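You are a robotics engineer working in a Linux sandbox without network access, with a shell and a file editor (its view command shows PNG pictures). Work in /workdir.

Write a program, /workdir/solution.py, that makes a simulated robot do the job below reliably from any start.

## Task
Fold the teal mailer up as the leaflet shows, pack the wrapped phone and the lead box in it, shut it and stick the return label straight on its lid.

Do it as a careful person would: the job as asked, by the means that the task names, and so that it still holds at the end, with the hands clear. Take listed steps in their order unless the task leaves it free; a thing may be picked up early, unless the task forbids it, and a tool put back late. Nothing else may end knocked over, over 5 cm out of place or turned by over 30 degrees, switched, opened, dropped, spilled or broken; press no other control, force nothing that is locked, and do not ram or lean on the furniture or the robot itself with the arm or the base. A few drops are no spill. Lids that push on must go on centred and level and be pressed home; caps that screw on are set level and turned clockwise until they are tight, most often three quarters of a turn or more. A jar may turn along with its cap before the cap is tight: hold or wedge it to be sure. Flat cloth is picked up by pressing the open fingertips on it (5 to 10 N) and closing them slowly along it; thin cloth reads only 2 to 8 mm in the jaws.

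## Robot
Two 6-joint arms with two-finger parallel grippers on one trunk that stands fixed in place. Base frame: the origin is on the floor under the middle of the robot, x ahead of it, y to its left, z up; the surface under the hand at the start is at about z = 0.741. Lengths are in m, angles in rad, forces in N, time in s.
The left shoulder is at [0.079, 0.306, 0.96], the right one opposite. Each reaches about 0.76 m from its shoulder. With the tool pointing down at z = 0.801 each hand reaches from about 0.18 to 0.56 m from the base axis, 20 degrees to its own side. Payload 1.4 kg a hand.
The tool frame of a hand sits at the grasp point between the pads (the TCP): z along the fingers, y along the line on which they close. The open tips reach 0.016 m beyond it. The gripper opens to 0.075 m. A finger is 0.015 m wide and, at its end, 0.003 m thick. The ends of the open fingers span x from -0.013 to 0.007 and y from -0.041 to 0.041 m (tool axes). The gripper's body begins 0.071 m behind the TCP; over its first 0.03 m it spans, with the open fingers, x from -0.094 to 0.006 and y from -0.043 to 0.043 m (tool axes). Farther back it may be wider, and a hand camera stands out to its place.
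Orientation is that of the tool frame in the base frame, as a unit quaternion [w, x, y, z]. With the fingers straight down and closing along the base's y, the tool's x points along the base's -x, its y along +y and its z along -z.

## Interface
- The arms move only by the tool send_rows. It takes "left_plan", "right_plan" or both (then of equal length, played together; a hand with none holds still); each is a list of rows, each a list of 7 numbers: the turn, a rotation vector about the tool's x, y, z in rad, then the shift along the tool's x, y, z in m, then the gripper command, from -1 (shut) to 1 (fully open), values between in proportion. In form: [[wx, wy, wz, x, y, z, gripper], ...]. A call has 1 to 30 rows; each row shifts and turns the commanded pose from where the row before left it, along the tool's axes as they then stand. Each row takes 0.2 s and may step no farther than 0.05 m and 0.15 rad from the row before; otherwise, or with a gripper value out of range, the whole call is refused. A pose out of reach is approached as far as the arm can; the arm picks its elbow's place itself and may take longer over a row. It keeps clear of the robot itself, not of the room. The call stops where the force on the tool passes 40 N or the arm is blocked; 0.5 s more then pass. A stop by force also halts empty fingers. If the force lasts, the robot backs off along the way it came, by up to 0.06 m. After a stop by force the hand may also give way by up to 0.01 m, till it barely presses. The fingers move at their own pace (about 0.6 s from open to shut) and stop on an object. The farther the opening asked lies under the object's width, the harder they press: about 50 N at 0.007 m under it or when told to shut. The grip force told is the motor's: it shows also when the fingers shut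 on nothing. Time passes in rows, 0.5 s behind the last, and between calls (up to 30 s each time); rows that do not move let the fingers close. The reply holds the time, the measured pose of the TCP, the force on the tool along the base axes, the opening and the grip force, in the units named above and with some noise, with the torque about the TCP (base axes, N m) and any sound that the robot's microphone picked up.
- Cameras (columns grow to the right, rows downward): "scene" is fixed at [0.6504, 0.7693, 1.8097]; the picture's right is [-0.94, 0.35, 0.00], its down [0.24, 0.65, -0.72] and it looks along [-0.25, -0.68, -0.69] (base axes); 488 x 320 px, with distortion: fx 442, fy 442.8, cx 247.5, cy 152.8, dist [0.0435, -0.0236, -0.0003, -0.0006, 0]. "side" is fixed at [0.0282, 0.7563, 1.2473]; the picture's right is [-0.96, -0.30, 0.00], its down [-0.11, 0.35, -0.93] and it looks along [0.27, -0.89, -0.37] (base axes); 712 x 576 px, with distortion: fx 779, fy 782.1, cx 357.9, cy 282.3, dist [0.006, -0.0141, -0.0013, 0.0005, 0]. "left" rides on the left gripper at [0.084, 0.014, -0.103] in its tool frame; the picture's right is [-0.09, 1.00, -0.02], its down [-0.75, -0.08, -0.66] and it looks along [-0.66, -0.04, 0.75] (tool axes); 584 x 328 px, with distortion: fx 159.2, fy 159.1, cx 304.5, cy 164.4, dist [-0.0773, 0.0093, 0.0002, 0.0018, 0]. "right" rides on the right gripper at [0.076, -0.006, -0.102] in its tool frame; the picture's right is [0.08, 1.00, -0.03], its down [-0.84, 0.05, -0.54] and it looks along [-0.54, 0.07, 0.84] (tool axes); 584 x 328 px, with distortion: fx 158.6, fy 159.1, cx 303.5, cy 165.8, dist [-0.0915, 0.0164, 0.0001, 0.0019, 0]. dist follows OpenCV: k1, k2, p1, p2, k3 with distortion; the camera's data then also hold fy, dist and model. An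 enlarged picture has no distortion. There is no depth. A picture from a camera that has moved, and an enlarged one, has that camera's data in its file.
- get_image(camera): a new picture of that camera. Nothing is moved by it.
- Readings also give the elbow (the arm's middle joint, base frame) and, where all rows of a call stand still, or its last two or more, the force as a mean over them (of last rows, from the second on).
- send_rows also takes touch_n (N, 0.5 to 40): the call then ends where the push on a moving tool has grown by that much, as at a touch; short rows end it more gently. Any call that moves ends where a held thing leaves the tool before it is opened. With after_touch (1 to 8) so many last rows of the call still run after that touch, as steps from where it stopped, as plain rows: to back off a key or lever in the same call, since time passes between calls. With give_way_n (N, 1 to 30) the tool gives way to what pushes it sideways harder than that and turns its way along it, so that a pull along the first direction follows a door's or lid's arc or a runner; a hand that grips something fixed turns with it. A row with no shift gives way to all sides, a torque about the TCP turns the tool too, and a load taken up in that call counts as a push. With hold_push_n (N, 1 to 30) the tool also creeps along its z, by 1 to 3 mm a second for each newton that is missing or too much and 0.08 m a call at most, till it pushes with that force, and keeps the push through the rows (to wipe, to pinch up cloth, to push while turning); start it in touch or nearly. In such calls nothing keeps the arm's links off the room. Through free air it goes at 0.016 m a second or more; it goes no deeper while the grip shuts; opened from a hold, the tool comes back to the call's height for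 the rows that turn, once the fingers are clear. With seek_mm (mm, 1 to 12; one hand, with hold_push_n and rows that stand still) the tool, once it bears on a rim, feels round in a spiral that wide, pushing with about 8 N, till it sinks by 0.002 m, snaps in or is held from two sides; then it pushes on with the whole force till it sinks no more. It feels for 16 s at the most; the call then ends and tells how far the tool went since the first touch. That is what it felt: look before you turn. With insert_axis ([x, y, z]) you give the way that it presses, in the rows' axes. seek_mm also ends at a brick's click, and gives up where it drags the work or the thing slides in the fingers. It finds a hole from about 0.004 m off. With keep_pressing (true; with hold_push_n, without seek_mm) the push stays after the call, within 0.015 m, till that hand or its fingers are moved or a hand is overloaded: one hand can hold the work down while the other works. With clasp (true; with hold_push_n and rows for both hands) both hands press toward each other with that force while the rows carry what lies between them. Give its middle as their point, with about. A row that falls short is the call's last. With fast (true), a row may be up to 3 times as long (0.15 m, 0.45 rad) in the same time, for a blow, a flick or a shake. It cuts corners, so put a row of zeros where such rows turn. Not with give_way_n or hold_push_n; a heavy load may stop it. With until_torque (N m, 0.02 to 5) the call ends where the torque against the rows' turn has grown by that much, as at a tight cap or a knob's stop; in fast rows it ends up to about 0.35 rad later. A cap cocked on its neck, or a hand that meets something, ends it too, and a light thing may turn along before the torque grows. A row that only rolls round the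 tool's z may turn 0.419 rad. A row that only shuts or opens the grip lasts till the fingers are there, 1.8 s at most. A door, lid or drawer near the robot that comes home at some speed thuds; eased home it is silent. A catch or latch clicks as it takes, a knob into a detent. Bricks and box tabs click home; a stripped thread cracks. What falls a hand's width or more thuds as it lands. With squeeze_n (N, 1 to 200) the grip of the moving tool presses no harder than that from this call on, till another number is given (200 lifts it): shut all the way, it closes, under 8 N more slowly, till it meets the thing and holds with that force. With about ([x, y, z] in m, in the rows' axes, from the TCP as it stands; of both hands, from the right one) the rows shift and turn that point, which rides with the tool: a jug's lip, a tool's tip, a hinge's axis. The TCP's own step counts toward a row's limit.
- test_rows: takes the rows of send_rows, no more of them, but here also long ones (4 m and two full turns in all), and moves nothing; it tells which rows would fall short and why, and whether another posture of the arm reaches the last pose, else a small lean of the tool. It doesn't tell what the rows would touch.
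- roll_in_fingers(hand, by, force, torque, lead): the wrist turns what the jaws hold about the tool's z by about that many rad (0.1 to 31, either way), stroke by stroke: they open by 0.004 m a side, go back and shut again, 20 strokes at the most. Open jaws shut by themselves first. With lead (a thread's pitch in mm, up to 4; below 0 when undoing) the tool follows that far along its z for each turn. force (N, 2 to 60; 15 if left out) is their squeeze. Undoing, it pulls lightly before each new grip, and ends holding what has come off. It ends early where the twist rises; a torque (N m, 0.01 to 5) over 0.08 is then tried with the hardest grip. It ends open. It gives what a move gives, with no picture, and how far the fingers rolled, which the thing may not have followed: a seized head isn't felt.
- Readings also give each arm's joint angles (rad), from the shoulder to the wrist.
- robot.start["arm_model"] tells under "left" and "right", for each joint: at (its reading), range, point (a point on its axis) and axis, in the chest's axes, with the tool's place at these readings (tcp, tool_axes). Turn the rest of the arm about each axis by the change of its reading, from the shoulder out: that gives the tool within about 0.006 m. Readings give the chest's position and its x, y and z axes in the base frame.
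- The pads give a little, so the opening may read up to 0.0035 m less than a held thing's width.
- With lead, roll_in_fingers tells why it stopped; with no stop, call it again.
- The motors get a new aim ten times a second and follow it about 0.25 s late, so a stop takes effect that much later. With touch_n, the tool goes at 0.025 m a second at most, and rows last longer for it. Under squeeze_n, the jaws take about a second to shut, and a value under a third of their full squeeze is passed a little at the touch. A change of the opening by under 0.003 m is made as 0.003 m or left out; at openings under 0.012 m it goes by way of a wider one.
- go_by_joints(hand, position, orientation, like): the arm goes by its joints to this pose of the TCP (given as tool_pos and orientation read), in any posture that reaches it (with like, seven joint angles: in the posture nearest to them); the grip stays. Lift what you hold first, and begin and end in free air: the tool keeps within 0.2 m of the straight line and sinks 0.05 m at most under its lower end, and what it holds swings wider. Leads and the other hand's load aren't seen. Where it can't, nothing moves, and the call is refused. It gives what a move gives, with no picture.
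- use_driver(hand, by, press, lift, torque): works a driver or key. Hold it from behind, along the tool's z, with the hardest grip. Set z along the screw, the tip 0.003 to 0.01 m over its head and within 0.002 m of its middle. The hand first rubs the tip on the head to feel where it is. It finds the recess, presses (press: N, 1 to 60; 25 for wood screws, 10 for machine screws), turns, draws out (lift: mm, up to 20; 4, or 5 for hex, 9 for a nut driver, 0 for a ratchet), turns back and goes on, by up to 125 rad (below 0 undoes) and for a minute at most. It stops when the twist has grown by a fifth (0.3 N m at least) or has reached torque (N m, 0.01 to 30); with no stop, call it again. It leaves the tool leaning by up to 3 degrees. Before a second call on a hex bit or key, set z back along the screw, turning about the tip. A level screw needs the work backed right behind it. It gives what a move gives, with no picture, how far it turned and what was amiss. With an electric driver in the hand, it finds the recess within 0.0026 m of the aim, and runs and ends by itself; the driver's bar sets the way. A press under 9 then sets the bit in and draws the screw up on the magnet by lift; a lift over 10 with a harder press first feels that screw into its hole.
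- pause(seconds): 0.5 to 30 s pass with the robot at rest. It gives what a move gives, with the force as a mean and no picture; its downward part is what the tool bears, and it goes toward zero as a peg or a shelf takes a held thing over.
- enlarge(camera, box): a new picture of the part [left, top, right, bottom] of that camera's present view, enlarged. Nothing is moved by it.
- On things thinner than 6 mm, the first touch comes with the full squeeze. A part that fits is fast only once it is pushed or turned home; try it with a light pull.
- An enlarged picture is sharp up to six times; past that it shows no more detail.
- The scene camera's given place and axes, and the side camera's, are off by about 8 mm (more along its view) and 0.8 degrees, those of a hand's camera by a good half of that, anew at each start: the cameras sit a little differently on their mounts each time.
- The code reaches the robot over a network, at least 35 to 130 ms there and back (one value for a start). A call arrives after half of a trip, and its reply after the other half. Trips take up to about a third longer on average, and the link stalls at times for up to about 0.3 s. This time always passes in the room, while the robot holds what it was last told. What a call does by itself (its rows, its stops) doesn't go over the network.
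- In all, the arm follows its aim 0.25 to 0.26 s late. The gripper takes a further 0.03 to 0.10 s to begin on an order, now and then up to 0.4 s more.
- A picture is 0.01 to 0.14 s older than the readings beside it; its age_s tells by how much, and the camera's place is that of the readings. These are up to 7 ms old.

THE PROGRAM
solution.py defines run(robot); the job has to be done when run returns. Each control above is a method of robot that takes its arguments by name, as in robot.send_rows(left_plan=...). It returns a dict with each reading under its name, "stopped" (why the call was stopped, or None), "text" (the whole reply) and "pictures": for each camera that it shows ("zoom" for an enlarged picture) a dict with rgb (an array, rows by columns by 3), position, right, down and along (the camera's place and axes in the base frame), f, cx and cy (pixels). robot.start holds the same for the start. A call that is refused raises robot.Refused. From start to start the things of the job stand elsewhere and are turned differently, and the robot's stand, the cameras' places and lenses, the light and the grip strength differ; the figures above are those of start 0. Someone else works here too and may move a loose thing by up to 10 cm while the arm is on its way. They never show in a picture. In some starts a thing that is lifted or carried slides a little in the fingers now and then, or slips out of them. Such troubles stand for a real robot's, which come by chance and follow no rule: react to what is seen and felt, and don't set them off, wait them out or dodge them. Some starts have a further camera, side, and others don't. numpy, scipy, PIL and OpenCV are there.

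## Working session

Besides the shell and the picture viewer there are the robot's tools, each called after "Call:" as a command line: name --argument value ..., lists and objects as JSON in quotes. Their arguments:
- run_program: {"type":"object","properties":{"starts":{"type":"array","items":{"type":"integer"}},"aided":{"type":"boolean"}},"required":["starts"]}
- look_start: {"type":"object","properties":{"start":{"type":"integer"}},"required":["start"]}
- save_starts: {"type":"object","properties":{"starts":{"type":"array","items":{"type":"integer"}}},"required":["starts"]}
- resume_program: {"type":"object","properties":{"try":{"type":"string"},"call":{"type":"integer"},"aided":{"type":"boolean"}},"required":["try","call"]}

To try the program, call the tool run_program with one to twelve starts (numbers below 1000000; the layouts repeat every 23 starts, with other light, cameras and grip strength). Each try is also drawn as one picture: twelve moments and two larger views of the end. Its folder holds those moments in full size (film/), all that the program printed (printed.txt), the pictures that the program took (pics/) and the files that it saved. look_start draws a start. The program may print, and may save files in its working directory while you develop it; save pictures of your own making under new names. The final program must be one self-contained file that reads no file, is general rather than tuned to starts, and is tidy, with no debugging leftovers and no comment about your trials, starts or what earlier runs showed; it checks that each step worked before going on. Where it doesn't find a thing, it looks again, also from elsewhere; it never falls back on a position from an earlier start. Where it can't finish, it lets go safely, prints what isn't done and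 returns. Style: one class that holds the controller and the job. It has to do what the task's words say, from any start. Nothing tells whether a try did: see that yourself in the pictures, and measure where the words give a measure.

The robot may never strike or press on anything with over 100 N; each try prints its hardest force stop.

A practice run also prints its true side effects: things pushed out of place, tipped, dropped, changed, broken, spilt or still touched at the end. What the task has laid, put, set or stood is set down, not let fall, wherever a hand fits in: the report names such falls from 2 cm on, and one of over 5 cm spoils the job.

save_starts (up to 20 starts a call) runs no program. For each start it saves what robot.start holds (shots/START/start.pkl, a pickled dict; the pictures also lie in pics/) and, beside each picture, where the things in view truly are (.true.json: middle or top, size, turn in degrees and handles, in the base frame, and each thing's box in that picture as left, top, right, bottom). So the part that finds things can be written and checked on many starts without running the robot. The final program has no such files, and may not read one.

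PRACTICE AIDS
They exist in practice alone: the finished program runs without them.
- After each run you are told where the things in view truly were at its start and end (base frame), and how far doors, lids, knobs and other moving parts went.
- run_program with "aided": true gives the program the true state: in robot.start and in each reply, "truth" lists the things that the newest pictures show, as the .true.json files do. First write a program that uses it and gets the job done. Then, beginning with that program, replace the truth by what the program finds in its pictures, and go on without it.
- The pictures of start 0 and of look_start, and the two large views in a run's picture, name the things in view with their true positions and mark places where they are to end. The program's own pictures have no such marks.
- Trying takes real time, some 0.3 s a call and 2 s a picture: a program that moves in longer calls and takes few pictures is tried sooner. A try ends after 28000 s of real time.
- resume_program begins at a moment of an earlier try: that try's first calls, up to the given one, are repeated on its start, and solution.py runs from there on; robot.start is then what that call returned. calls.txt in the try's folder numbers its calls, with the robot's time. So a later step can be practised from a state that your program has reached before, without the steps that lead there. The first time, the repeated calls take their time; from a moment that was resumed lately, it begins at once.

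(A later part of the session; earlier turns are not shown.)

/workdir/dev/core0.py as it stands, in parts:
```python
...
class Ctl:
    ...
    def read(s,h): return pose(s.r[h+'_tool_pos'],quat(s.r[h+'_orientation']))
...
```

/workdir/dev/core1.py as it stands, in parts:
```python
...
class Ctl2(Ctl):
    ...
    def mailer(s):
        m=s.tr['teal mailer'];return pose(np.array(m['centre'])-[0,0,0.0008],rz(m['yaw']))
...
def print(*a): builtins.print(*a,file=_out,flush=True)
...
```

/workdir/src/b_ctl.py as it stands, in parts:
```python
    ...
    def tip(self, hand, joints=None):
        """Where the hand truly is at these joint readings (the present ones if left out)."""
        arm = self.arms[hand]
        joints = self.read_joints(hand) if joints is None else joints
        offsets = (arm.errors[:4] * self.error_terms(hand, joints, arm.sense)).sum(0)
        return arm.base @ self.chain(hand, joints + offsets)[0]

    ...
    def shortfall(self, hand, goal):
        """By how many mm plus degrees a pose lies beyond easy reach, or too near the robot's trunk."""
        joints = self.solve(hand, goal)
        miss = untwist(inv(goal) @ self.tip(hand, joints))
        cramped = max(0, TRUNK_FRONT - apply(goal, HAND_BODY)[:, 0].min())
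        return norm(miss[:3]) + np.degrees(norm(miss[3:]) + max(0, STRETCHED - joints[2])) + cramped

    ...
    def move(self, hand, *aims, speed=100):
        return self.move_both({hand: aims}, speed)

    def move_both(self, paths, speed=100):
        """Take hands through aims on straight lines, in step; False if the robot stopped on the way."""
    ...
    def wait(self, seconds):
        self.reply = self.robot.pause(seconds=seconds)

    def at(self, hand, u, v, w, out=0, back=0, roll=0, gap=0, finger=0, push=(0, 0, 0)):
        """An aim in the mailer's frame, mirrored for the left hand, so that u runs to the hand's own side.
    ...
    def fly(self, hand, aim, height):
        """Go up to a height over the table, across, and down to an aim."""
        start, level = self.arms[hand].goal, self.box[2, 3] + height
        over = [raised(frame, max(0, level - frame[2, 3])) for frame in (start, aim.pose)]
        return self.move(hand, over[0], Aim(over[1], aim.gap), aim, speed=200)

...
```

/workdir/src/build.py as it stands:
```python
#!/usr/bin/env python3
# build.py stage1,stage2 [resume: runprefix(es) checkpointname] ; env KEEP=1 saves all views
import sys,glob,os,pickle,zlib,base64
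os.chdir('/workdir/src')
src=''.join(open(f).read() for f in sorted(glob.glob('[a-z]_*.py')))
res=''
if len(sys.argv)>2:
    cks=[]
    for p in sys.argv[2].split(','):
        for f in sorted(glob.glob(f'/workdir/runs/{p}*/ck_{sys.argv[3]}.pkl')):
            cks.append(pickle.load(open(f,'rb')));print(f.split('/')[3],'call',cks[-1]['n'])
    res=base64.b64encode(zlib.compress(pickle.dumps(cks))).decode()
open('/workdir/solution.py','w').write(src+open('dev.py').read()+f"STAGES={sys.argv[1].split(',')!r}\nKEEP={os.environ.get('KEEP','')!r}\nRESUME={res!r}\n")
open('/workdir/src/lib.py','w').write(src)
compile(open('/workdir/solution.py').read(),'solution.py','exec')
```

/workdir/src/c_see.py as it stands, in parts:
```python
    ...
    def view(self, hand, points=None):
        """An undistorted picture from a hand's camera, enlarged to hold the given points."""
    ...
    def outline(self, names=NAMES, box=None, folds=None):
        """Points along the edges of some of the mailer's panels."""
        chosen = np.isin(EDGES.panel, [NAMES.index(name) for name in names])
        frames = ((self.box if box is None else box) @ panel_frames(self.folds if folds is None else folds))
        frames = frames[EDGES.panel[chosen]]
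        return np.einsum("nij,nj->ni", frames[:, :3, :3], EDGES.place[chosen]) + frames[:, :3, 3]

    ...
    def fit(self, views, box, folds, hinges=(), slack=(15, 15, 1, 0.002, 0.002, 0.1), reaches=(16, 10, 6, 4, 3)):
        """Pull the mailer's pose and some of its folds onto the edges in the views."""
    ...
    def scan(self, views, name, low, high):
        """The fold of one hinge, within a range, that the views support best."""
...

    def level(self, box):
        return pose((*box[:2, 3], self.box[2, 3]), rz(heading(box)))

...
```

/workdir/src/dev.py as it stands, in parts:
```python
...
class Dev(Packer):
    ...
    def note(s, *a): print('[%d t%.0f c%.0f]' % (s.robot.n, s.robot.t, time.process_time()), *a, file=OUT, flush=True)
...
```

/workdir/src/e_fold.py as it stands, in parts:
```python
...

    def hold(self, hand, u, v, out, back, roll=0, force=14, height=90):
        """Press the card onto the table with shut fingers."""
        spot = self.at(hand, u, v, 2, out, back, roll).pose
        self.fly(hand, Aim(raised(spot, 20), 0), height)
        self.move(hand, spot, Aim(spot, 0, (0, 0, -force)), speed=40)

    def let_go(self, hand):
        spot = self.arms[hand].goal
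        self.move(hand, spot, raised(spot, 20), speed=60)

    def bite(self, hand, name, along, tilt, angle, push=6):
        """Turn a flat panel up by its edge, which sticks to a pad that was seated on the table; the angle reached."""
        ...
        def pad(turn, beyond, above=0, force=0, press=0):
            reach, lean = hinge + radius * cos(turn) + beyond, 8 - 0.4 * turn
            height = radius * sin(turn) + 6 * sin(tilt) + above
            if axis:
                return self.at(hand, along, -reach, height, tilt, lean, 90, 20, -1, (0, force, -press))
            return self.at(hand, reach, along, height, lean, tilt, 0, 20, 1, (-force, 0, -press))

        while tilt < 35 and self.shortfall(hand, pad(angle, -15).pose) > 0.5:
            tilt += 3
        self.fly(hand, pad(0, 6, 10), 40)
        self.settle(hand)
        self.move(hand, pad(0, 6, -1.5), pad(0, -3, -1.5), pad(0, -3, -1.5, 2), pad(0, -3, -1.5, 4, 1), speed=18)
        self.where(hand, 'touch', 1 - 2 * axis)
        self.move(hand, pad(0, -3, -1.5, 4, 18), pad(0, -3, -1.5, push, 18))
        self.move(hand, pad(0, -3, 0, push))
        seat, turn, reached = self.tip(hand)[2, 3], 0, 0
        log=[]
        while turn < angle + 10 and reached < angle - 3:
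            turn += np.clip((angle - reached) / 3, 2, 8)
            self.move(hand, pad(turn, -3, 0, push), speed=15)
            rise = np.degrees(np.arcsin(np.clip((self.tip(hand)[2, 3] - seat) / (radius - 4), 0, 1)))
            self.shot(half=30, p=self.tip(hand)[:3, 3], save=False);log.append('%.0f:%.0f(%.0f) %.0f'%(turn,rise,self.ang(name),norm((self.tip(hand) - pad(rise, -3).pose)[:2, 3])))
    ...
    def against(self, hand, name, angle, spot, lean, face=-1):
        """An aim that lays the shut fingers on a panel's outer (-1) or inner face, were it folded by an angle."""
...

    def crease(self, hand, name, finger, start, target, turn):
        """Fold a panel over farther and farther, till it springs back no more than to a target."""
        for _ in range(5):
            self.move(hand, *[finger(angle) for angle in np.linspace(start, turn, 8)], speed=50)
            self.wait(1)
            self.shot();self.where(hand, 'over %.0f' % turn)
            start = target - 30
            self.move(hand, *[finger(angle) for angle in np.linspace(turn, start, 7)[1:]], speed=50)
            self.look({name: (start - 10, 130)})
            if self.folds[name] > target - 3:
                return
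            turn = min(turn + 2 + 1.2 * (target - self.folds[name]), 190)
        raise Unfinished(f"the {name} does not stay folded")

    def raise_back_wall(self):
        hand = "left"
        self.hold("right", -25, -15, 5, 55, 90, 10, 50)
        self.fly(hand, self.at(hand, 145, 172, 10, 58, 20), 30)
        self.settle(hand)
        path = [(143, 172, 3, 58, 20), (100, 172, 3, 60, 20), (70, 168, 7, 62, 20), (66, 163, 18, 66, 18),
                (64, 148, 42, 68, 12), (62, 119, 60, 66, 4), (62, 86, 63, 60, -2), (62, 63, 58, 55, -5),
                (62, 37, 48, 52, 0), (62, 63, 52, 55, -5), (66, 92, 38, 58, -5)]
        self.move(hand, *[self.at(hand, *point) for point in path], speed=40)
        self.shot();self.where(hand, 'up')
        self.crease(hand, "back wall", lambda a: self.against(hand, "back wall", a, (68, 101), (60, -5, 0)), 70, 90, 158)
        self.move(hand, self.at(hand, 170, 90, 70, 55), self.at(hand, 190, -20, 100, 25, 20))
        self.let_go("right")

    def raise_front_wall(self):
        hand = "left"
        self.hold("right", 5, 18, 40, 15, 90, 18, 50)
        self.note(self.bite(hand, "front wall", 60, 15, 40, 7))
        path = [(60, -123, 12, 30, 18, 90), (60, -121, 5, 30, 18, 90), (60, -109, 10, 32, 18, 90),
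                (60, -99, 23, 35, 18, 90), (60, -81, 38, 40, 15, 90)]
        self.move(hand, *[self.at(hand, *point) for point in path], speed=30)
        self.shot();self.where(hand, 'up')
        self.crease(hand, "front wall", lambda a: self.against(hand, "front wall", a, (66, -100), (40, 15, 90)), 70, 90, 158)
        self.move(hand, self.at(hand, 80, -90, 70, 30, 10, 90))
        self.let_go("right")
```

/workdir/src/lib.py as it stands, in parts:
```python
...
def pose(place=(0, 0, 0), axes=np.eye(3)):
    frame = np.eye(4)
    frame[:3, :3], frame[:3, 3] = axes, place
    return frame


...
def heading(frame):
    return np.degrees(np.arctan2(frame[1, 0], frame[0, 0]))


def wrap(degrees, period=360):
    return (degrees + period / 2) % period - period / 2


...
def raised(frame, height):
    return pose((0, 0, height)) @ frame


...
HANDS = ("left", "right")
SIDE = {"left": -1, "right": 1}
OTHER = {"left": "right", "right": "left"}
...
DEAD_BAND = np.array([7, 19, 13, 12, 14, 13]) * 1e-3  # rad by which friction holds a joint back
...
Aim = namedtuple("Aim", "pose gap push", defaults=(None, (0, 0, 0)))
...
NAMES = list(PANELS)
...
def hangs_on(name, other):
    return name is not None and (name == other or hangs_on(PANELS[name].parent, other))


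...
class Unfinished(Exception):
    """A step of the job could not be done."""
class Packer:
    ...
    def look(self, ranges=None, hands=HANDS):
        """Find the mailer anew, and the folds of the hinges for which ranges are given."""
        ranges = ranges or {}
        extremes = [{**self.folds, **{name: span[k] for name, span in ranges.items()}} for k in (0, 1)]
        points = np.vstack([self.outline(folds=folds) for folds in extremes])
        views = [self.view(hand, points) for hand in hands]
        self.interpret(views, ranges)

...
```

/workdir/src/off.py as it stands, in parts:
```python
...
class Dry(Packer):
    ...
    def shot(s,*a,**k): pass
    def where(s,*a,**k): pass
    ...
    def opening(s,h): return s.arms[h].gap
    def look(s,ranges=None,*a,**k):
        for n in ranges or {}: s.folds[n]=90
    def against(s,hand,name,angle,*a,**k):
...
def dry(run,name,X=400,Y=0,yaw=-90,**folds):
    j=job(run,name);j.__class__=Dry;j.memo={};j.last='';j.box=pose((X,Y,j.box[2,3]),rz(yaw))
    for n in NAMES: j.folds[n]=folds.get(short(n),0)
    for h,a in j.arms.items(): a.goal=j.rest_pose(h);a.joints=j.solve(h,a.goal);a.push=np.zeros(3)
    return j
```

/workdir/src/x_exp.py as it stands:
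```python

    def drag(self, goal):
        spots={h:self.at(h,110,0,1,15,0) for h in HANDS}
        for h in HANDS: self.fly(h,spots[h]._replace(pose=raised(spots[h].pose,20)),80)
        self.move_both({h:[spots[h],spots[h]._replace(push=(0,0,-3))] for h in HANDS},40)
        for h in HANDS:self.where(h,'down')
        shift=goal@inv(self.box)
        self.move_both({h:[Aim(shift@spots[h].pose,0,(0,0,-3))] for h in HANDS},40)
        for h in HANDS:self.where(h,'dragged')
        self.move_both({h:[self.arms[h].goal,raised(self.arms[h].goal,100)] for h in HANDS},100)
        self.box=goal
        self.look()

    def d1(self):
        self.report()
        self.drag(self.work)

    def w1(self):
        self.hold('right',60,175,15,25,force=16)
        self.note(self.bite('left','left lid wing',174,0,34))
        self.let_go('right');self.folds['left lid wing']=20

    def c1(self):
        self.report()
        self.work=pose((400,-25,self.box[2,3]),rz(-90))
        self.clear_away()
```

View /workdir/view/a.png

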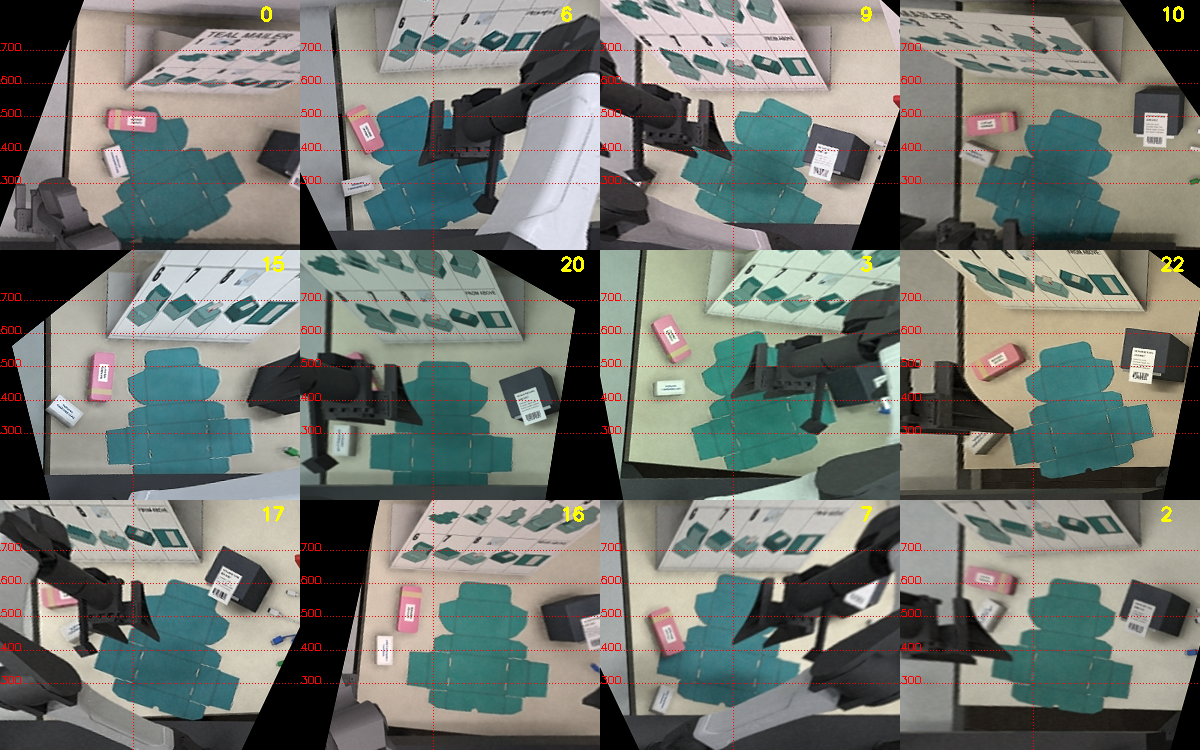

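```bash
cd /workdir/src; python3 - <<'E'
s=open('e_fold.py').read()
a=s.index('    def crease(');b=s.index('    def raise_back_wall')
s=s[:a]+'''    def crease(self, hand, name, finger, start, target, turn, most):
        """Fold a panel over farther and farther, till it springs back no more than to a target."""
        while True:
            self.move(hand, *[finger(angle) for angle in np.linspace(start, turn, 8)], speed=50)
            self.wait(4 if turn == most else 1)
            self.shot(save=False);self.where(hand, 'over %.0f' % turn)
            start = target - 35
            self.move(hand, *[finger(angle) for angle in np.linspace(turn, start, 7)[1:]], speed=50)
            self.look({name: (start - 10, 130)})
            if self.folds[name] > target - 4 or turn == most:
                return
            turn = min(turn + 2 + 1.4 * (target - self.folds[name]), most)

'''+s[b:]
s=s.replace('70, 90, 158)','70, 90, 158, 178)')
s+='''
    def fold_ears(self, hand):
        self.hold(OTHER[hand], 115, -15, 20, 30, force=8, height=80)
        for end, v, outs, backs in (("back", 88, (48, 40, 30), (20, 32, 40)), ("front", -88, (25, 25, 25), (12, 20, 25))):
            name = f"{hand} {end} ear"

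            def finger(angle):
                lean = [np.interp(angle, (0, 90, 150), values) for values in (outs, backs)]
                return self.against(hand, name, angle, (128, v), lean)

            first = finger(-25)
            self.fly(hand, Aim(first.pose @ pose((0, 0, -45)), 0), 70)
            self.move(hand, first)
            self.crease(hand, name, finger, -10, 90, 155, 175)
            self.shot()
            self.move(hand, self.arms[hand].goal @ pose((0, 0, -55)))
        self.let_go(OTHER[hand])
'''
open('e_fold.py','w').write(s)
s=open('x_exp.py').read()
s+='''
    def el(self): self.fold_ears('left')
    def er(self): self.fold_ears('right')
'''
open('x_exp.py','w').write(s)
E
./build.py raise_back_wall,raise_front_wall,el,er 039_start14 w1;  ../dev/T <<'E'
j=dry('031_start14','d1',385,-30,bw=85,fw=88,lW=18)
j.el();print('right');j.er()
E
```

```text
039_start14 call 119
  r [115 -15   2] f/row1
  l [115  96  29] -25 f/lbe2
  l [125  80  30] -10 f/lbe0
  l [129  60  32] 14 f/lbe1
  l [97 20 35] 84 f/lbe2
  l [79 20 35] 108 f/lbe2 f/lW-5 b/lW8
  l [65 27 35] 131 f/lbe1 f/lW-9 b/lW2
  l [55 38 34] 155 f/lbe1 f/lW-9 b/lW-2
  l [62 30 34] 138 f/lbe1 f/lW-9 b/lW0
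  l [70 24 35] 122 f/lbe1 f/lW-8 b/lW4
  l [81 20 35] 105 f/lbe2 f/lW-3
  l [94 20 35] 88 f/lbe2
  l [117  30  34] 55 f/lbe1
  l [136 -98  71] REACH10
  l [117 -89  31] -25 f/lfe-0
  l [125 -79  31] -10 f/lfe1
  l [129 -58  32] 14 f/lfe0
  l [125 -40  33] 37 f/lfe2
  l [112 -25  33] 61 f/lfe1
  l [ 96 -18  33] 84 f/lfe1 f/lW1 b/lW8
  l [ 81 -18  33] 108 f/lfe1 f/lW4
  l [ 68 -22  33] 131 f/lfe1
  l [ 58 -29  33] 155 f/lfe0
  l [ 66 -24  33] 138 f/lfe1
  l [ 83 -18  33] 105 f/lfe1 f/lW3
  l [ 93 -18  33] 88 f/lfe1 f/lW1
  l [105 -21  33] 72 f/lfe2 f/lW2
  l [116 -28  33] 55 f/lfe1
  r [115 -15   2] f/row1
right
  l [115 -15   2] f/low1
  r [115  96  29] -25 f/rbe2
  r [125  80  30] -10 f/rbe0
  r [129  60  32] 14 f/rbe1
  r [113  28  35] 61 f/rbe2
  r [79 20 35] 108 f/rbe1
  r [65 27 35] 131 f/rbe2
  r [55 38 34] 155 f/rbe2 f/rW-1
  r [62 30 34] 138 f/rbe2
  r [81 20 35] 105 f/rbe1
  r [106  23  35] 72 f/rbe2
  r [136 -98  71] REACH10
  r [117 -89  31] -25 f/rfe-0
  r [125 -40  33] 37 f/rfe2
  r [112 -25  33] 61 f/rfe1
  r [ 58 -29  33] 155 f/rfe0
  r [ 66 -24  33] 138 f/rfe1
  l [115 -15   2] f/low1
```

```bash
cd /workdir/src; sed -i 's/(48, 40, 30), (20, 32, 40)/(48, 40, 30), (20, 36, 45)/; s/(25, 25, 25), (12, 20, 25)/(25, 25, 25), (3, 24, 27)/' e_fold.py; ./build.py raise_back_wall,raise_front_wall,el,er 039_start14 w1
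```

```text
039_start14 call 119
```

Call:
resume_program --try "039_start14" --call 119 --aided true

```text
start 14: the program ran to its end; ended at 384 s after 123 calls; force stops 0; side effects: none; picture: runs/040_start14/film.png
truly, at the start (base frame, m): teal mailer middle [0.36, -0.04, 0.737], turned -100.0 degrees; wrapped phone middle [0.601, 0.161, 0.744], turned -140.0 degrees; teal mailer inside top [0.364, -0.041, 0.738], turned -100.0 degrees; lead box middle [0.392, 0.243, 0.745], turned -154.0 degrees; return label middle [0.521, -0.296, 0.811], turned -110.0 degrees; teal mailer left front ear middle [0.297, 0.085, 0.737], turned to -0.0 degrees (shut 90.0, open 0.0); teal mailer right outer wall middle [0.339, -0.159, 0.737], turned to -0.0 degrees (shut 90.0, open 0.0); teal mailer right front ear middle [0.258, -0.137, 0.737], turned to -0.0 degrees (shut 90.0, open 0.0); teal mailer left wall top middle [0.386, 0.109, 0.737], turned to 0.0 degrees (shut 90.0, open 0.0); teal mailer right wall top middle [0.334, -0.189, 0.737], turned to 0.0 degrees (shut 90.0, open 0.0); teal mailer left outer wall middle [0.381, 0.078, 0.737], turned to -0.0 degrees (shut 90.0, open 0.0); teal mailer left inner wall middle [0.391, 0.139, 0.737], turned to 0.0 degrees (shut 90.0, open 0.0); teal mailer front wall middle [0.277, -0.026, 0.737], turned to 0.0 degrees (shut 90.0, open 0.0); teal mailer right inner wall middle [0.329, -0.22, 0.737], turned to 0.0 degrees (shut 90.0, open 0.0); teal mailer right back ear middle [0.423, -0.166, 0.737], turned to 0.0 degrees (shut 90.0, open 0.0); teal mailer back wall middle [0.444, -0.055, 0.737], turned to -0.0 degrees (shut 90.0, open 0.0)
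truly, at the end (base frame, m): teal mailer middle [0.372, 0.037, 0.737], turned -101.0 degrees; wrapped phone middle [0.4, 0.327, 0.744], turned 90.0 degrees; teal mailer inside top [0.376, 0.037, 0.738], turned -101.0 degrees; lead box middle [0.299, 0.332, 0.745], turned 89.0 degrees; return label middle [0.485, -0.288, 0.777], turned -110.0 degrees; teal mailer left lid wing middle [0.484, 0.12, 0.845], turned to 16.7 degrees (shut 90.0, open 0.0); teal mailer left back ear middle [0.432, 0.115, 0.771], turned to 91.0 degrees (shut 90.0, open 0.0); teal mailer lid middle [0.47, 0.018, 0.841], turned to 0.1 degrees (shut 90.0, open 0.0); teal mailer left outer wall middle [0.395, 0.155, 0.737], turned to 0.0 degrees (shut 90.0, open 0.0); teal mailer back wall middle [0.438, 0.024, 0.764], turned to 67.4 degrees (shut 90.0, open 0.0); teal mailer tuck flap middle [0.5, 0.012, 0.916], turned to 0.1 degrees (shut 90.0, open 0.0); teal mailer right front ear middle [0.269, -0.057, 0.737], turned to 0.7 degrees (shut 90.0, open 0.0); teal mailer left wall top middle [0.402, 0.186, 0.737], turned to -0.0 degrees (shut 90.0, open 0.0); teal mailer left front ear middle [0.312, 0.164, 0.737], turned to 0.0 degrees (shut 90.0, open 0.0); teal mailer right inner wall middle [0.337, -0.141, 0.737], turned to -0.0 degrees (shut 90.0, open 0.0); teal mailer left inner wall middle [0.407, 0.216, 0.737], turned to 0.0 degrees (shut 90.0, open 0.0)
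truly, parts that move: teal mailer left front ear turns from 90 (shut) to 0 (open) degrees: -0 at the start, -0 to -0 on the way, 0 at the end; teal mailer right outer wall turns from 90 (shut) to 0 (open) degrees: -0 at the start, -0 to -0 on the way, 0 at the end; teal mailer right front ear turns from 90 (shut) to 0 (open) degrees: -0 at the start, -0 to 0.7 on the way, 0.7 at the end; teal mailer left wall top turns from 90 (shut) to 0 (open) degrees: 0 at the start, 0 to 0.3 on the way, -0 at the end; teal mailer right wall top turns from 90 (shut) to 0 (open) degrees: 0 at the start, 0 to 0.2 on the way, 0.2 at the end; teal mailer left outer wall turns from 90 (shut) to 0 (open) degrees: -0 at the start, -0 to -0 on the way, 0 at the end; teal mailer left inner wall turns from 90 (shut) to 0 (open) degrees: 0 at the start, 0 to 0.2 on the way, 0 at the end; teal mailer front wall turns from 90 (shut) to 0 (open) degrees: 0 at the start, 0 to 0 on the way, 0 at the end
```

```bash
cd /workdir; dev/L
```

```text
# 040_start14
[129 t192 c1] up l (66.5,91.6,39.6) miss (1,-0,2) rot 1 F (-1,-6,0) gap 0.0 bw=66.8 l=0.4 lW=19.7
[132 t198 c1] over 158 l (69.3,31.0,27.7) miss (1,15,7) rot 3 F (2,3,4) gap 0.0 bw=142.3 l=-0.5 lbe=-9.3 lW=16.1
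[135 t201 c1] look 228 0.56 [390. -32.] -96.3 err [-1.  2.] -0.3 tilt 0 bw=74(74) lW=17(16)
[138 t210 c1] over 178 l (66.2,27.5,26.4) miss (-2,16,22) rot 4 F (2,3,7) gap 0.0 bw=145.4 l=-4.2 lbe=-15.5 lW=11.5
[141 t213 c1] look 224 0.56 [390. -32.] -96.7 err [-1.  2.] -0.7 tilt 0 bw=84(84) lbe=0(-4) lW=16(14)
[144 t220 c1] == checkpoint raise_back_wall call 144
[152 t236 c2] touch l (62.0,-121.0,2.0) miss (2,-10,2) rot 2 F (2,-8,7) gap 20.5 bw=83.7 lbe=-4.0 rbe=-5.2
[156 t241 c2] 15 8:3(0) 42
[157 t243 c2] 0
[159 t248 c2] up l (60.3,-81.0,37.2) miss (0,-0,-1) rot 0 F (-1,0,-3) gap 0.0 bw=83.2 lbe=-4.0 rbe=-5.2
[162 t252 c2] over 158 l (66.2,-18.4,18.8) miss (0,-1,-2) rot 0 F (-0,-2,2) gap 0.0 bw=83.2 lbe=-4.0 lW=14.1 rbe=-5.2
[165 t255 c2] look 99 0.31 [395. -34.] -96.9 err [ 2. -1.] 0.1 tilt 0 fw=44(0) bw=84(83) lbe=0(-4) rbe=0(-5)
[168 t264 c2] over 178 l (65.5,-14.1,6.4) miss (-1,-2,-0) rot 1 F (1,-3,3) gap 0.0 bw=83.2 lbe=-4.0 lW=14.1 rbe=-5.2
[171 t268 c2] look 91 0.29 [395. -33.] -96.7 err [ 2. -2.] 0.3 tilt 0 fw=45(0) bw=84(83) lbe=0(-4) rbe=0(-5)
[174 t273 c2] == checkpoint raise_front_wall call 174
[181 t290 c2] over 155 l (56.3,38.6,30.6) miss (2,-1,-3) rot 1 F (2,-2,1) gap 0.0 bw=69.2 lbe=143.8 lW=16.7 rfe=0.7 rbe=-5.2
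[184 t294 c3] look 206 0.35 [395. -31.] -97.2 err [-0. -0.] -0.2 tilt 0 fw=45 bw=76 lbe=77(79) lW=0(17) rbe=0(-5)
[187 t299 c3] over 175 l (51.0,55.1,30.3) miss (2,-1,-3) rot 1 F (1,-3,2) gap 0.0 bw=64.2 lbe=162.8 lW=16.7 rfe=0.7 rbe=-5.2
[190 t303 c3] look 186 0.33 [395. -31.] -97.4 err [-0.  0.] -0.4 tilt 0 fw=45 bw=71 lbe=95(91) lW=0(17) rbe=0(-5)
  !! call 193 t307 ['left_plan']  left hand out of reach, approached as far as the arm can: row 8 (row 8: the arm would meet the robot's body; short by 0.03 m and 0.0 rad)
  !! call 194 t308 ['left_plan']  left hand out of reach, approached as far as the arm can: row 1 (row 1: the arm would meet the robot's body; short by 0.019 m and 0.035 rad)
[198 t317 c3] over 155 l (76.8,-65.0,136.5) miss (21,-2,98) rot 2 F (-0,2,1) gap 0.0 bw=64.2 lbe=91.2 rfe=0.7 rbe=-5.2
[201 t320 c3] look 315 0.44 [396. -30.] -96.8 err [1. 0.] 0.2 tilt 0 fw=46(0) bw=65(64) lfe=45(0) lbe=90 rbe=0(-5)
[204 t329 c3] over 175 l (71.7,-72.1,129.1) miss (22,-1,99) rot 2 F (0,0,2) gap 0.0 bw=64.2 lbe=91.2 rfe=0.7 rbe=-5.2
[207 t333 c4] look 299 0.43 [396. -32.] -96.9 err [ 1. -1.] 0.1 tilt 0 fw=45(0) bw=65(64) lfe=45(0) lbe=90 rbe=0(-5)
[211 t337 c4] == checkpoint el call 211
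[218 t351 c4] over 155 r (53.6,54.4,37.0) miss (-0,2,0) rot 0 F (1,-2,2) gap 0.0 bw=67.2 lbe=91.0 lW=16.7 rbe=-4.3
[221 t354 c4] look 53 0.13 [372.   3.] -100.7 err [  2. -38.] 6.3 tilt 0 fw=45(0) bw=66 lfe=45(0) lbe=89(91) lW=0(17) rbe=63(-4)
[224 t364 c4] over 175 r (47.1,62.4,31.7) miss (-2,-1,-0) rot 1 F (2,-2,1) gap 0.0 bw=67.4 lbe=91.0 rbe=-4.5
[227 t367 c4] look 345 0.71 [377.  35.] -101.0 err [-0.  1.] 0.0 tilt 0 fw=45 bw=68 lfe=45(0) lbe=95(91) lW=0(17) rbe=87(-4)
  !! call 230 t372 ['right_plan']  right hand out of reach, approached as far as the arm can: row 9 (row 9: the arm would meet the robot's body; short by 0.019 m and 0.0 rad)
  !! call 231 t373 ['right_plan']  right hand out of reach, approached as far as the arm can: row 1 (row 1: the arm would meet the robot's body; short by 0.019 m and 0.035 rad)
  !! call 232 t374 ['right_plan']  right hand out of reach, approached as far as the arm can: row 4 (row 4: the arm would meet the robot's body; short by 0.006 m and 0.0 rad)
  !! call 233 t375 ['right_plan']  right hand out of reach, approached as far as the arm can: row 1 (row 1: the arm would meet the robot's body; short by 0.008 m and 0.017 rad)
[235 t376 c4] over 155 r (114.0,-167.2,26.2) miss (58,-105,-12) rot 23 F (-1,-0,-2) gap 0.0 bw=67.4 lbe=91.0 lW=16.7 rfe=0.7
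[238 t380 c5] look 175 0.29 [376.  35.] -101.2 err [-1.  1.] -0.2 tilt 0 fw=46(0) bw=67(67) lfe=45(0) lbe=100(91) lW=0(17) rfe=132(1) rbe=88
[242 t384 c5] == checkpoint er call 242
```

View /workdir/view/a.png

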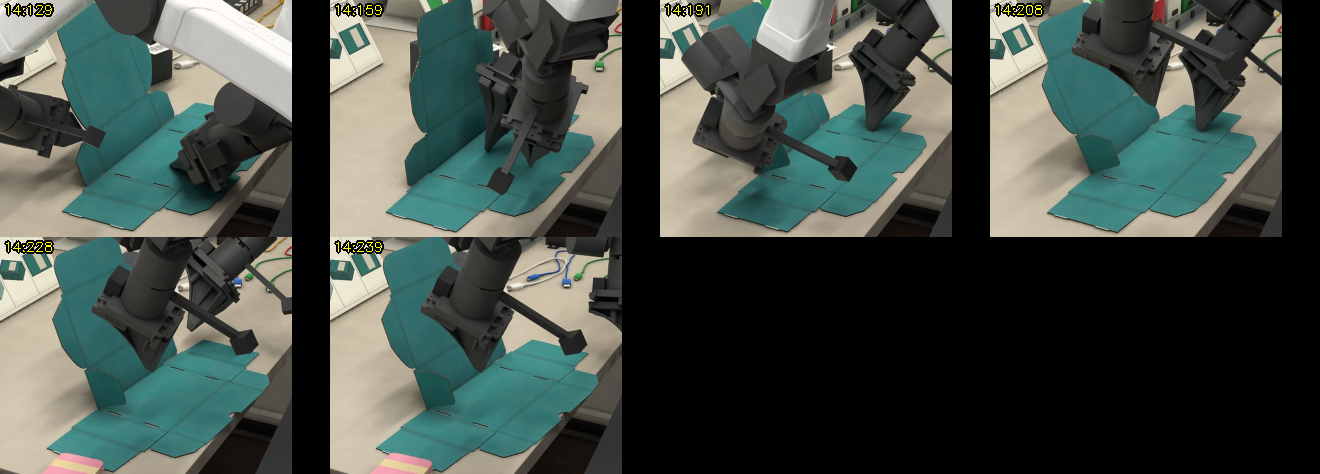

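```bash
cd /workdir; dev/T <<'E'
D=np.vstack([np.loadtxt(f) for f in glob.glob('/workdir/runs/*/lag.txt')])
D=D[D[:,1]==0];m=D[:,2:8]-D[:,8:14];ok=(abs(m)[:,3:].max(1)<.025)&(abs(m).max(1)<.05);D=D[ok];m=m[ok];S=D[:,14:20];L=D[:,20:26]
print(len(D))
for side in (-1,1):
  for i in range(6):
    for sg in (-1,1):
        k=(D[:,0]==side)&(S[:,i]*sg>.9)
        tot=1e3*(m[k,i]+sg*DEAD_BAND[i]);o=np.argsort(L[k,i])
        parts=[p for p in np.array_split(o,3) if len(p)]
        print(side,'j',i,sg,k.sum(),' | '.join('L%.1f: %.0f±%.0f'%(L[k,i][p].mean(),np.median(tot[p]),tot[p].std()) for p in parts))
E
```

```text
62
-1 j 0 -1 23 L0.0: -7±2 | L0.0: -8±2 | L0.0: -8±2
-1 j 0 1 17 L0.0: 31±11 | L0.0: 10±5 | L0.0: 6±6
-1 j 1 -1 13 L6.6: -23±3 | L9.8: -12±8 | L11.9: -25±8
-1 j 1 1 29 L8.0: 15±3 | L12.0: 21±4 | L12.8: 21±4
-1 j 2 -1 20 L3.5: -15±2 | L4.5: -9±10 | L4.8: -10±9
-1 j 2 1 15 L3.5: 9±12 | L4.1: 24±10 | L4.7: 12±5
-1 j 3 -1 24 L0.4: -11±12 | L0.7: -14±3 | L0.9: -19±6
-1 j 3 1 18 L0.2: 4±6 | L0.3: 10±14 | L1.0: 15±4
-1 j 4 -1 22 L0.2: -14±8 | L0.4: -18±2 | L0.5: -10±3
-1 j 4 1 19 L0.1: 7±3 | L0.3: 12±12 | L0.4: 14±14
-1 j 5 -1 21 L-0.0: -0±3 | L-0.0: -3±3 | L-0.0: -5±1
-1 j 5 1 18 L-0.0: 15±7 | L-0.0: 10±3 | L-0.0: 13±4
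1 j 0 -1 5 L0.0: -4±3 | L0.0: -8±1 | L0.0: -11±0
1 j 0 1 8 L0.0: -0±1 | L0.0: 4±1 | L0.0: 3±1
1 j 1 -1 7 L6.2: -21±2 | L9.2: -22±2 | L11.7: -36±1
1 j 1 1 12 L6.6: 15±4 | L8.4: 16±2 | L10.5: 19±1
1 j 2 -1 8 L2.9: -7±1 | L3.3: -5±1 | L5.1: -6±0
1 j 2 1 7 L3.2: 11±2 | L3.9: 13±1 | L5.1: 10±0
1 j 3 -1 8 L0.7: -22±4 | L0.8: -14±6 | L0.9: -18±2
1 j 3 1 11 L0.8: 7±3 | L1.0: 11±3 | L1.1: 4±4
1 j 4 -1 5 L0.0: -13±3 | L0.2: -16±2 | L0.2: -16±0
1 j 4 1 10 L-0.3: 20±2 | L0.0: 9±1 | L0.1: 4±2
1 j 5 -1 5 L-0.0: -9±2 | L-0.0: -14±1 | L-0.0: -6±0
1 j 5 1 4 L-0.0: 10±1 | L-0.0: 7±0 | L-0.0: 9±0
```

```bash
cd /workdir/src; python3 - <<'E'
s=open('c_see.py').read()
a=s.index('    def look(');b=s.index('    def level(')
s=s[:a]+'''    def look(self, *names, hands=HANDS):
        """Find the mailer and its folds anew; the named hinges are searched over their whole range."""
        points = np.vstack([self.outline(folds={**self.folds, **dict.fromkeys(names, angle)}) for angle in (0, 90)])
        return self.interpret([self.view(hand, points) for hand in hands], names)

    def interpret(self, views, names):
        loose = [name for name in NAMES if self.folds[name] or name in names]
        found = self.fit(views, self.box, self.folds, loose)
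        self.box, self.folds = self.level(found.box), found.folds
        for name in names:
            self.folds[name] = self.scan(views, name, -9, 135)
        found = self.fit(views, self.box, self.folds, loose, reaches=(8, 5, 3))
        self.box, self.folds = self.level(found.box), found.folds
        return found

'''+s[b:]
open('c_see.py','w').write(s)
s=open('off.py').read()
s=s.replace("""    def look(s,ranges=None,*a,**k):
        for n in ranges or {}: s.folds[n]=90""","""    def look(s,*names,**k):
        for n in names: s.folds[n]=88""")
open('off.py','w').write(s)
s=open('e_fold.py').read()
s=s.replace('''    def hold(self''','''    def ready(self, *hands):
        """Bring hands to where they overlook the mailer."""
        for hand in hands:
            self.fly(hand, self.at(hand, 165, -20, 115, 15, 20, 30), 90)

    def drag(self, goal):
        """Slide the blank to a pose with a hand on each outer wall."""
        for _ in range(3):
            if norm((goal - self.box)[:2, 3]) < 6 and abs(wrap(heading(goal) - heading(self.box))) < 2:
                return
            shift, spots = goal @ inv(self.box), {}
            for hand in HANDS:
                options = [self.at(hand, 122, -10, 1, 10, back, roll).pose for roll in (90, 60) for back in (0, 10, 20, 30)]
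                spots[hand] = min(options, key=lambda spot: round(
                    sum(self.shortfall(hand, raised(frame, 50)) for frame in (spot, shift @ spot))))
                self.fly(hand, Aim(raised(spots[hand], 20), 0), 90)
            self.move_both({hand: [spots[hand], Aim(spots[hand], 0, (0, 0, -3))] for hand in HANDS}, 40)
            ends = {hand: shift @ self.tip(hand) for hand in HANDS}
            aims = {hand: shift @ spots[hand] for hand in HANDS}
            for _ in range(3):
                self.move_both({hand: [Aim(aims[hand], 0, (0, 0, -3))] for hand in HANDS}, 40)
                aims = {hand: pose((ends[hand] - self.tip(hand))[:3, 3].clip(-15, 15) * (0.8, 0.8, 0)) @ aims[hand]
                        for hand in HANDS}
            self.move_both({hand: [shift @ spots[hand], raised(shift @ spots[hand], 90)] for hand in HANDS})
            self.box = goal
            self.look()

    def hold(self''',1)
s=s.replace('''pad(0, -3, -1.5, 2), pad(0, -3, -1.5, 4, 1), speed=18)''','''*[pad(0, -3, -1.5, force, 1) for force in (2, 4, 6, 8, 10)], speed=18)''')
s=s.replace('''self.move(hand, pad(0, -3, -1.5, 4, 18), pad(0, -3, -1.5, push, 18))''','''self.move(hand, pad(0, -3, -1.5, 5, 4), pad(0, -3, -1.5, 5, 18), pad(0, -3, -1.5, push, 18))''')
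s=s.replace("self.look({name: (start - 10, 130)})","self.folds[name] = target - 10\n            self.look(*[other for other in NAMES[1:] if hangs_on(name, other)])")
s=s.replace('''        self.move(hand, self.at(hand, 170, 90, 70, 55), self.at(hand, 190, -20, 100, 25, 20))
        self.let_go("right")''','''        self.move(hand, self.at(hand, 165, 90, 70, 55))
        self.let_go("right")
        self.ready(*HANDS)''')
s=s.replace('''        self.hold("right", 5, 18, 40, 15, 90, 18, 50)
        self.note(self.bite(hand, "front wall", 60, 15, 40, 7))''','''        self.hold("right", -30, 8, 40, 15, 90, 18, 50)
        if self.bite(hand, "front wall", 55, 6, 36, 7) < 22:
            raise Unfinished("the front wall could not be lifted")
        self.let_go("right")
        self.hold("right", 10, 15, 40, 15, 90, 12, 20)''')
s=s.replace('''        self.move(hand, self.at(hand, 80, -90, 70, 30, 10, 90))
        self.let_go("right")''','''        self.let_go("right")
        self.ready(*HANDS)''')
a=s.index('    def fold_ears')
s=s[:a]+'''    def fold_ear(self, hand, end):
        name, sign = f"{hand} {end} ear", 1 if end == "back" else -1
        # Along the ear's turn: its angle, the finger's place on the flat blank, and its lean out and back.
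        course = np.transpose({"back": [(0, 134, 86, 28, 32), (90, 130, 78, 30, 42), (160, 128, 64, 30, 47)],
                               "front": [(0, 128, 86, 25, 5), (90, 128, 80, 42, 30), (160, 128, 66, 50, 20)]}[end])

        def finger(angle):
            u, v, *lean = (np.interp(angle, course[0], values) for values in course[1:])
            return self.against(hand, name, angle, (u, sign * v), lean)

        first = finger(-15)
        beside = pose(self.box[:3, :3] @ (35 * SIDE[hand], 0, 10)) @ first.pose
        self.move(hand, Aim(beside, 0), first)
        self.crease(hand, name, finger, -15, 88, 165, 175)
        self.shot()
        self.move(hand, self.arms[hand].goal @ pose((0, 0, -70)))

    def fold_ears(self, hand):
        self.hold(OTHER[hand], 120, -15, 20, 32, force=8, height=80)
        for end in ("front", "back"):
            self.fold_ear(hand, end)
            self.ready(hand)
        self.let_go(OTHER[hand])
        self.ready(OTHER[hand])
'''
open('e_fold.py','w').write(s)
s=open('x_exp.py').read()
s='\n'+s[s.index('    def d1('):]
s=s.replace("pose((400,-25,","pose((380,20,")
open('x_exp.py','w').write(s)
E
./build.py c1,d1,w1,raise_back_wall,raise_front_wall,el,er 023_start14 calibrate;  ../dev/T <<'E' | grep -v -E '^  . \[[^]]*\]( -?[0-9]+)? f/[a-z]+-?[0-9]$'
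j=dry('031_start14','d1',380,20,bw=85,lW=18)
j.ready(*HANDS);j.drag(pose((0,10,0))@j.box);j.ready(*HANDS);j.raise_front_wall();print('ears')
j.el();print('right');j.er()
E
```

```text
023_start14 call 56
  l [  55 -110   40] OTHER16 ARMS92
  l [  55 -110   12] OTHER20 ARMS90
  l [  55 -110    1] f/fw2 ARMS92
  l [  55 -101    1] f/fw-1 OTHER12 ARMS85
  l [  55 -101    1] f/fw-1 OTHER12 ARMS84
  l [  55 -101    2] f/fw0 OTHER12 ARMS84
  l [  55 -100    9] OTHER5 ARMS76
  l [ 55 -98  17] OTHER-2 ARMS68
  l [ 55 -96  23] OTHER-10 ARMS62
  l [ 55 -94  26] OTHER-16 ARMS58
  l [ 55 -93  29] OTHER-20 ARMS56
  l [ 55 -92  30] OTHER-22 ARMS55
  l [ 55 -91  32] OTHER-25 ARMS53
6 8:8(0) 0 16:16(0) 0 23:23(0) 0 27:27(0) 0 30:30(0) 0 32:32(0) 0 34:34(0) 0
  l [ 55 -94  32] OTHER-22 ARMS55
  l [  55 -115   26] OTHER11 ARMS79
  r [-30   8   2] f/b0 OTHER14 ARMS79
  r [-30   8  22] OTHER15 ARMS78
  r [-30   8  22] OTHER15 ARMS79
  l [ 66 -17  21] 158 f/fw1 OTHER16
  r [10 15  2] f/b-1 b/fw7
ears
  l [ 54 -31  11] 165 f/fw0 f/lfe0
  l [ 60 -29  14] 146 f/fw3 f/lfe1
  l [127  89  27] -15 f/lbe0 b/lW-1
  l [75 19 21] 114 f/lfe-5 f/lbe1
  l [60 28 15] 139 table6 f/lfe-6 f/lbe2 b/lfe7
  l [51 42  9] 165 table-2 f/lfe-7 f/lbe1 f/lW-5 b/lfe-0 b/lW5
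  l [57 32 13] 146 table4 f/lfe-6 f/lbe2 f/lW1 b/lfe3
  l [66 24 17] 128 f/lfe-6 f/lbe2
  l [78 18 22] 109 f/lfe-3 f/lbe2
right
  r [ 54 -31  11] 165 f/fw1 f/rfe0
  r [ 60 -29  14] 146 f/fw3 f/rfe1
  r [128  87  29] -15 f/rbe1 b/rW-1
  r [75 18 19] 114 f/rfe-6 f/rbe2
  r [61 27 13] 139 table5 f/rfe-9 f/rbe2 b/rfe6
  r [52 42  9] 165 table-3 f/b4 f/rfe-8 f/rbe2 f/rW3 b/rfe-0
  r [58 31 12] 146 table2 f/rfe-9 f/rbe3 b/rfe2
  r [66 23 16] 128 f/rfe-8 f/rbe1
  r [78 17 20] 109 f/rfe-6 f/rbe1
```

```bash
cd /workdir/src; python3 - <<'E'
s=open('e_fold.py').read()
s=s.replace('''self.hold("right", -30, 8, 40, 15, 90, 18, 50)''','''self.hold("right", -40, -8, 50, 25, 0, 16, 40)''').replace('"front wall", 55, 6, 36, 7','"front wall", 72, 20, 34, 7')
s=s.replace('''self.hold("right", 10, 15, 40, 15, 90, 12, 20)''','''self.move("right", self.at("right", 30, -25, 60, 35, 25, 45))
        self.hold("right", 15, 15, 40, 15, 90, 12, 20)''')
s=s.replace("(90, 130, 78, 30, 42), (160, 128, 64, 30, 47)]","(90, 130, 78, 28, 41), (160, 128, 68, 8, 43)]").replace('for end in ("front", "back")','for end in ("back", "front")')
s=s.replace("[(0, 134, 86, 28, 32)","[(0, 134, 86, 33, 32)")
open('e_fold.py','w').write(s)
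E
./build.py c1,d1,w1,raise_back_wall,raise_front_wall,el,er 023_start14 calibrate;  ../dev/T <<'E' | grep -v -E '^  . \[[^]]*\]( -?[0-9]+)? f/[a-z]+-?[0-9]$'
j=dry('031_start14','d1',380,20,bw=85,lW=18)
j.ready(*HANDS);j.drag(pose((0,10,0))@j.box);j.ready(*HANDS);j.raise_front_wall();print('ears')
j.el();print('right');j.er()
E
```

```text
023_start14 call 56
20 8:8(0) 0 16:17(0) 0 22:22(0) 0 26:26(0) 0 29:29(0) 0 31:31(0) 0 33:33(0) 0
  l [ 66 -17  21] 158 f/fw1 OTHER19
  r [15 15  2] f/b-1 b/fw7
ears
  l [127  89  27] -15 f/lbe0 b/lW4
  l [52 42 13] 165 f/l2 f/lbe2 f/lW1 b/lW5
  l [58 31 16] 146 f/lbe2 b/lW8
  l [ 54 -31  11] 165 f/fw0 f/lfe0
  l [ 60 -29  14] 146 f/fw3 f/lfe1
right
  r [128  87  29] -15 f/rbe1 b/rW6
  r [52 41 13] 165 f/l-5 f/rbe1 f/rW-4 b/l7 b/rW7
  r [ 54 -31  11] 165 f/fw1 f/rfe0
  r [ 60 -29  14] 146 f/fw3 f/rfe1
```

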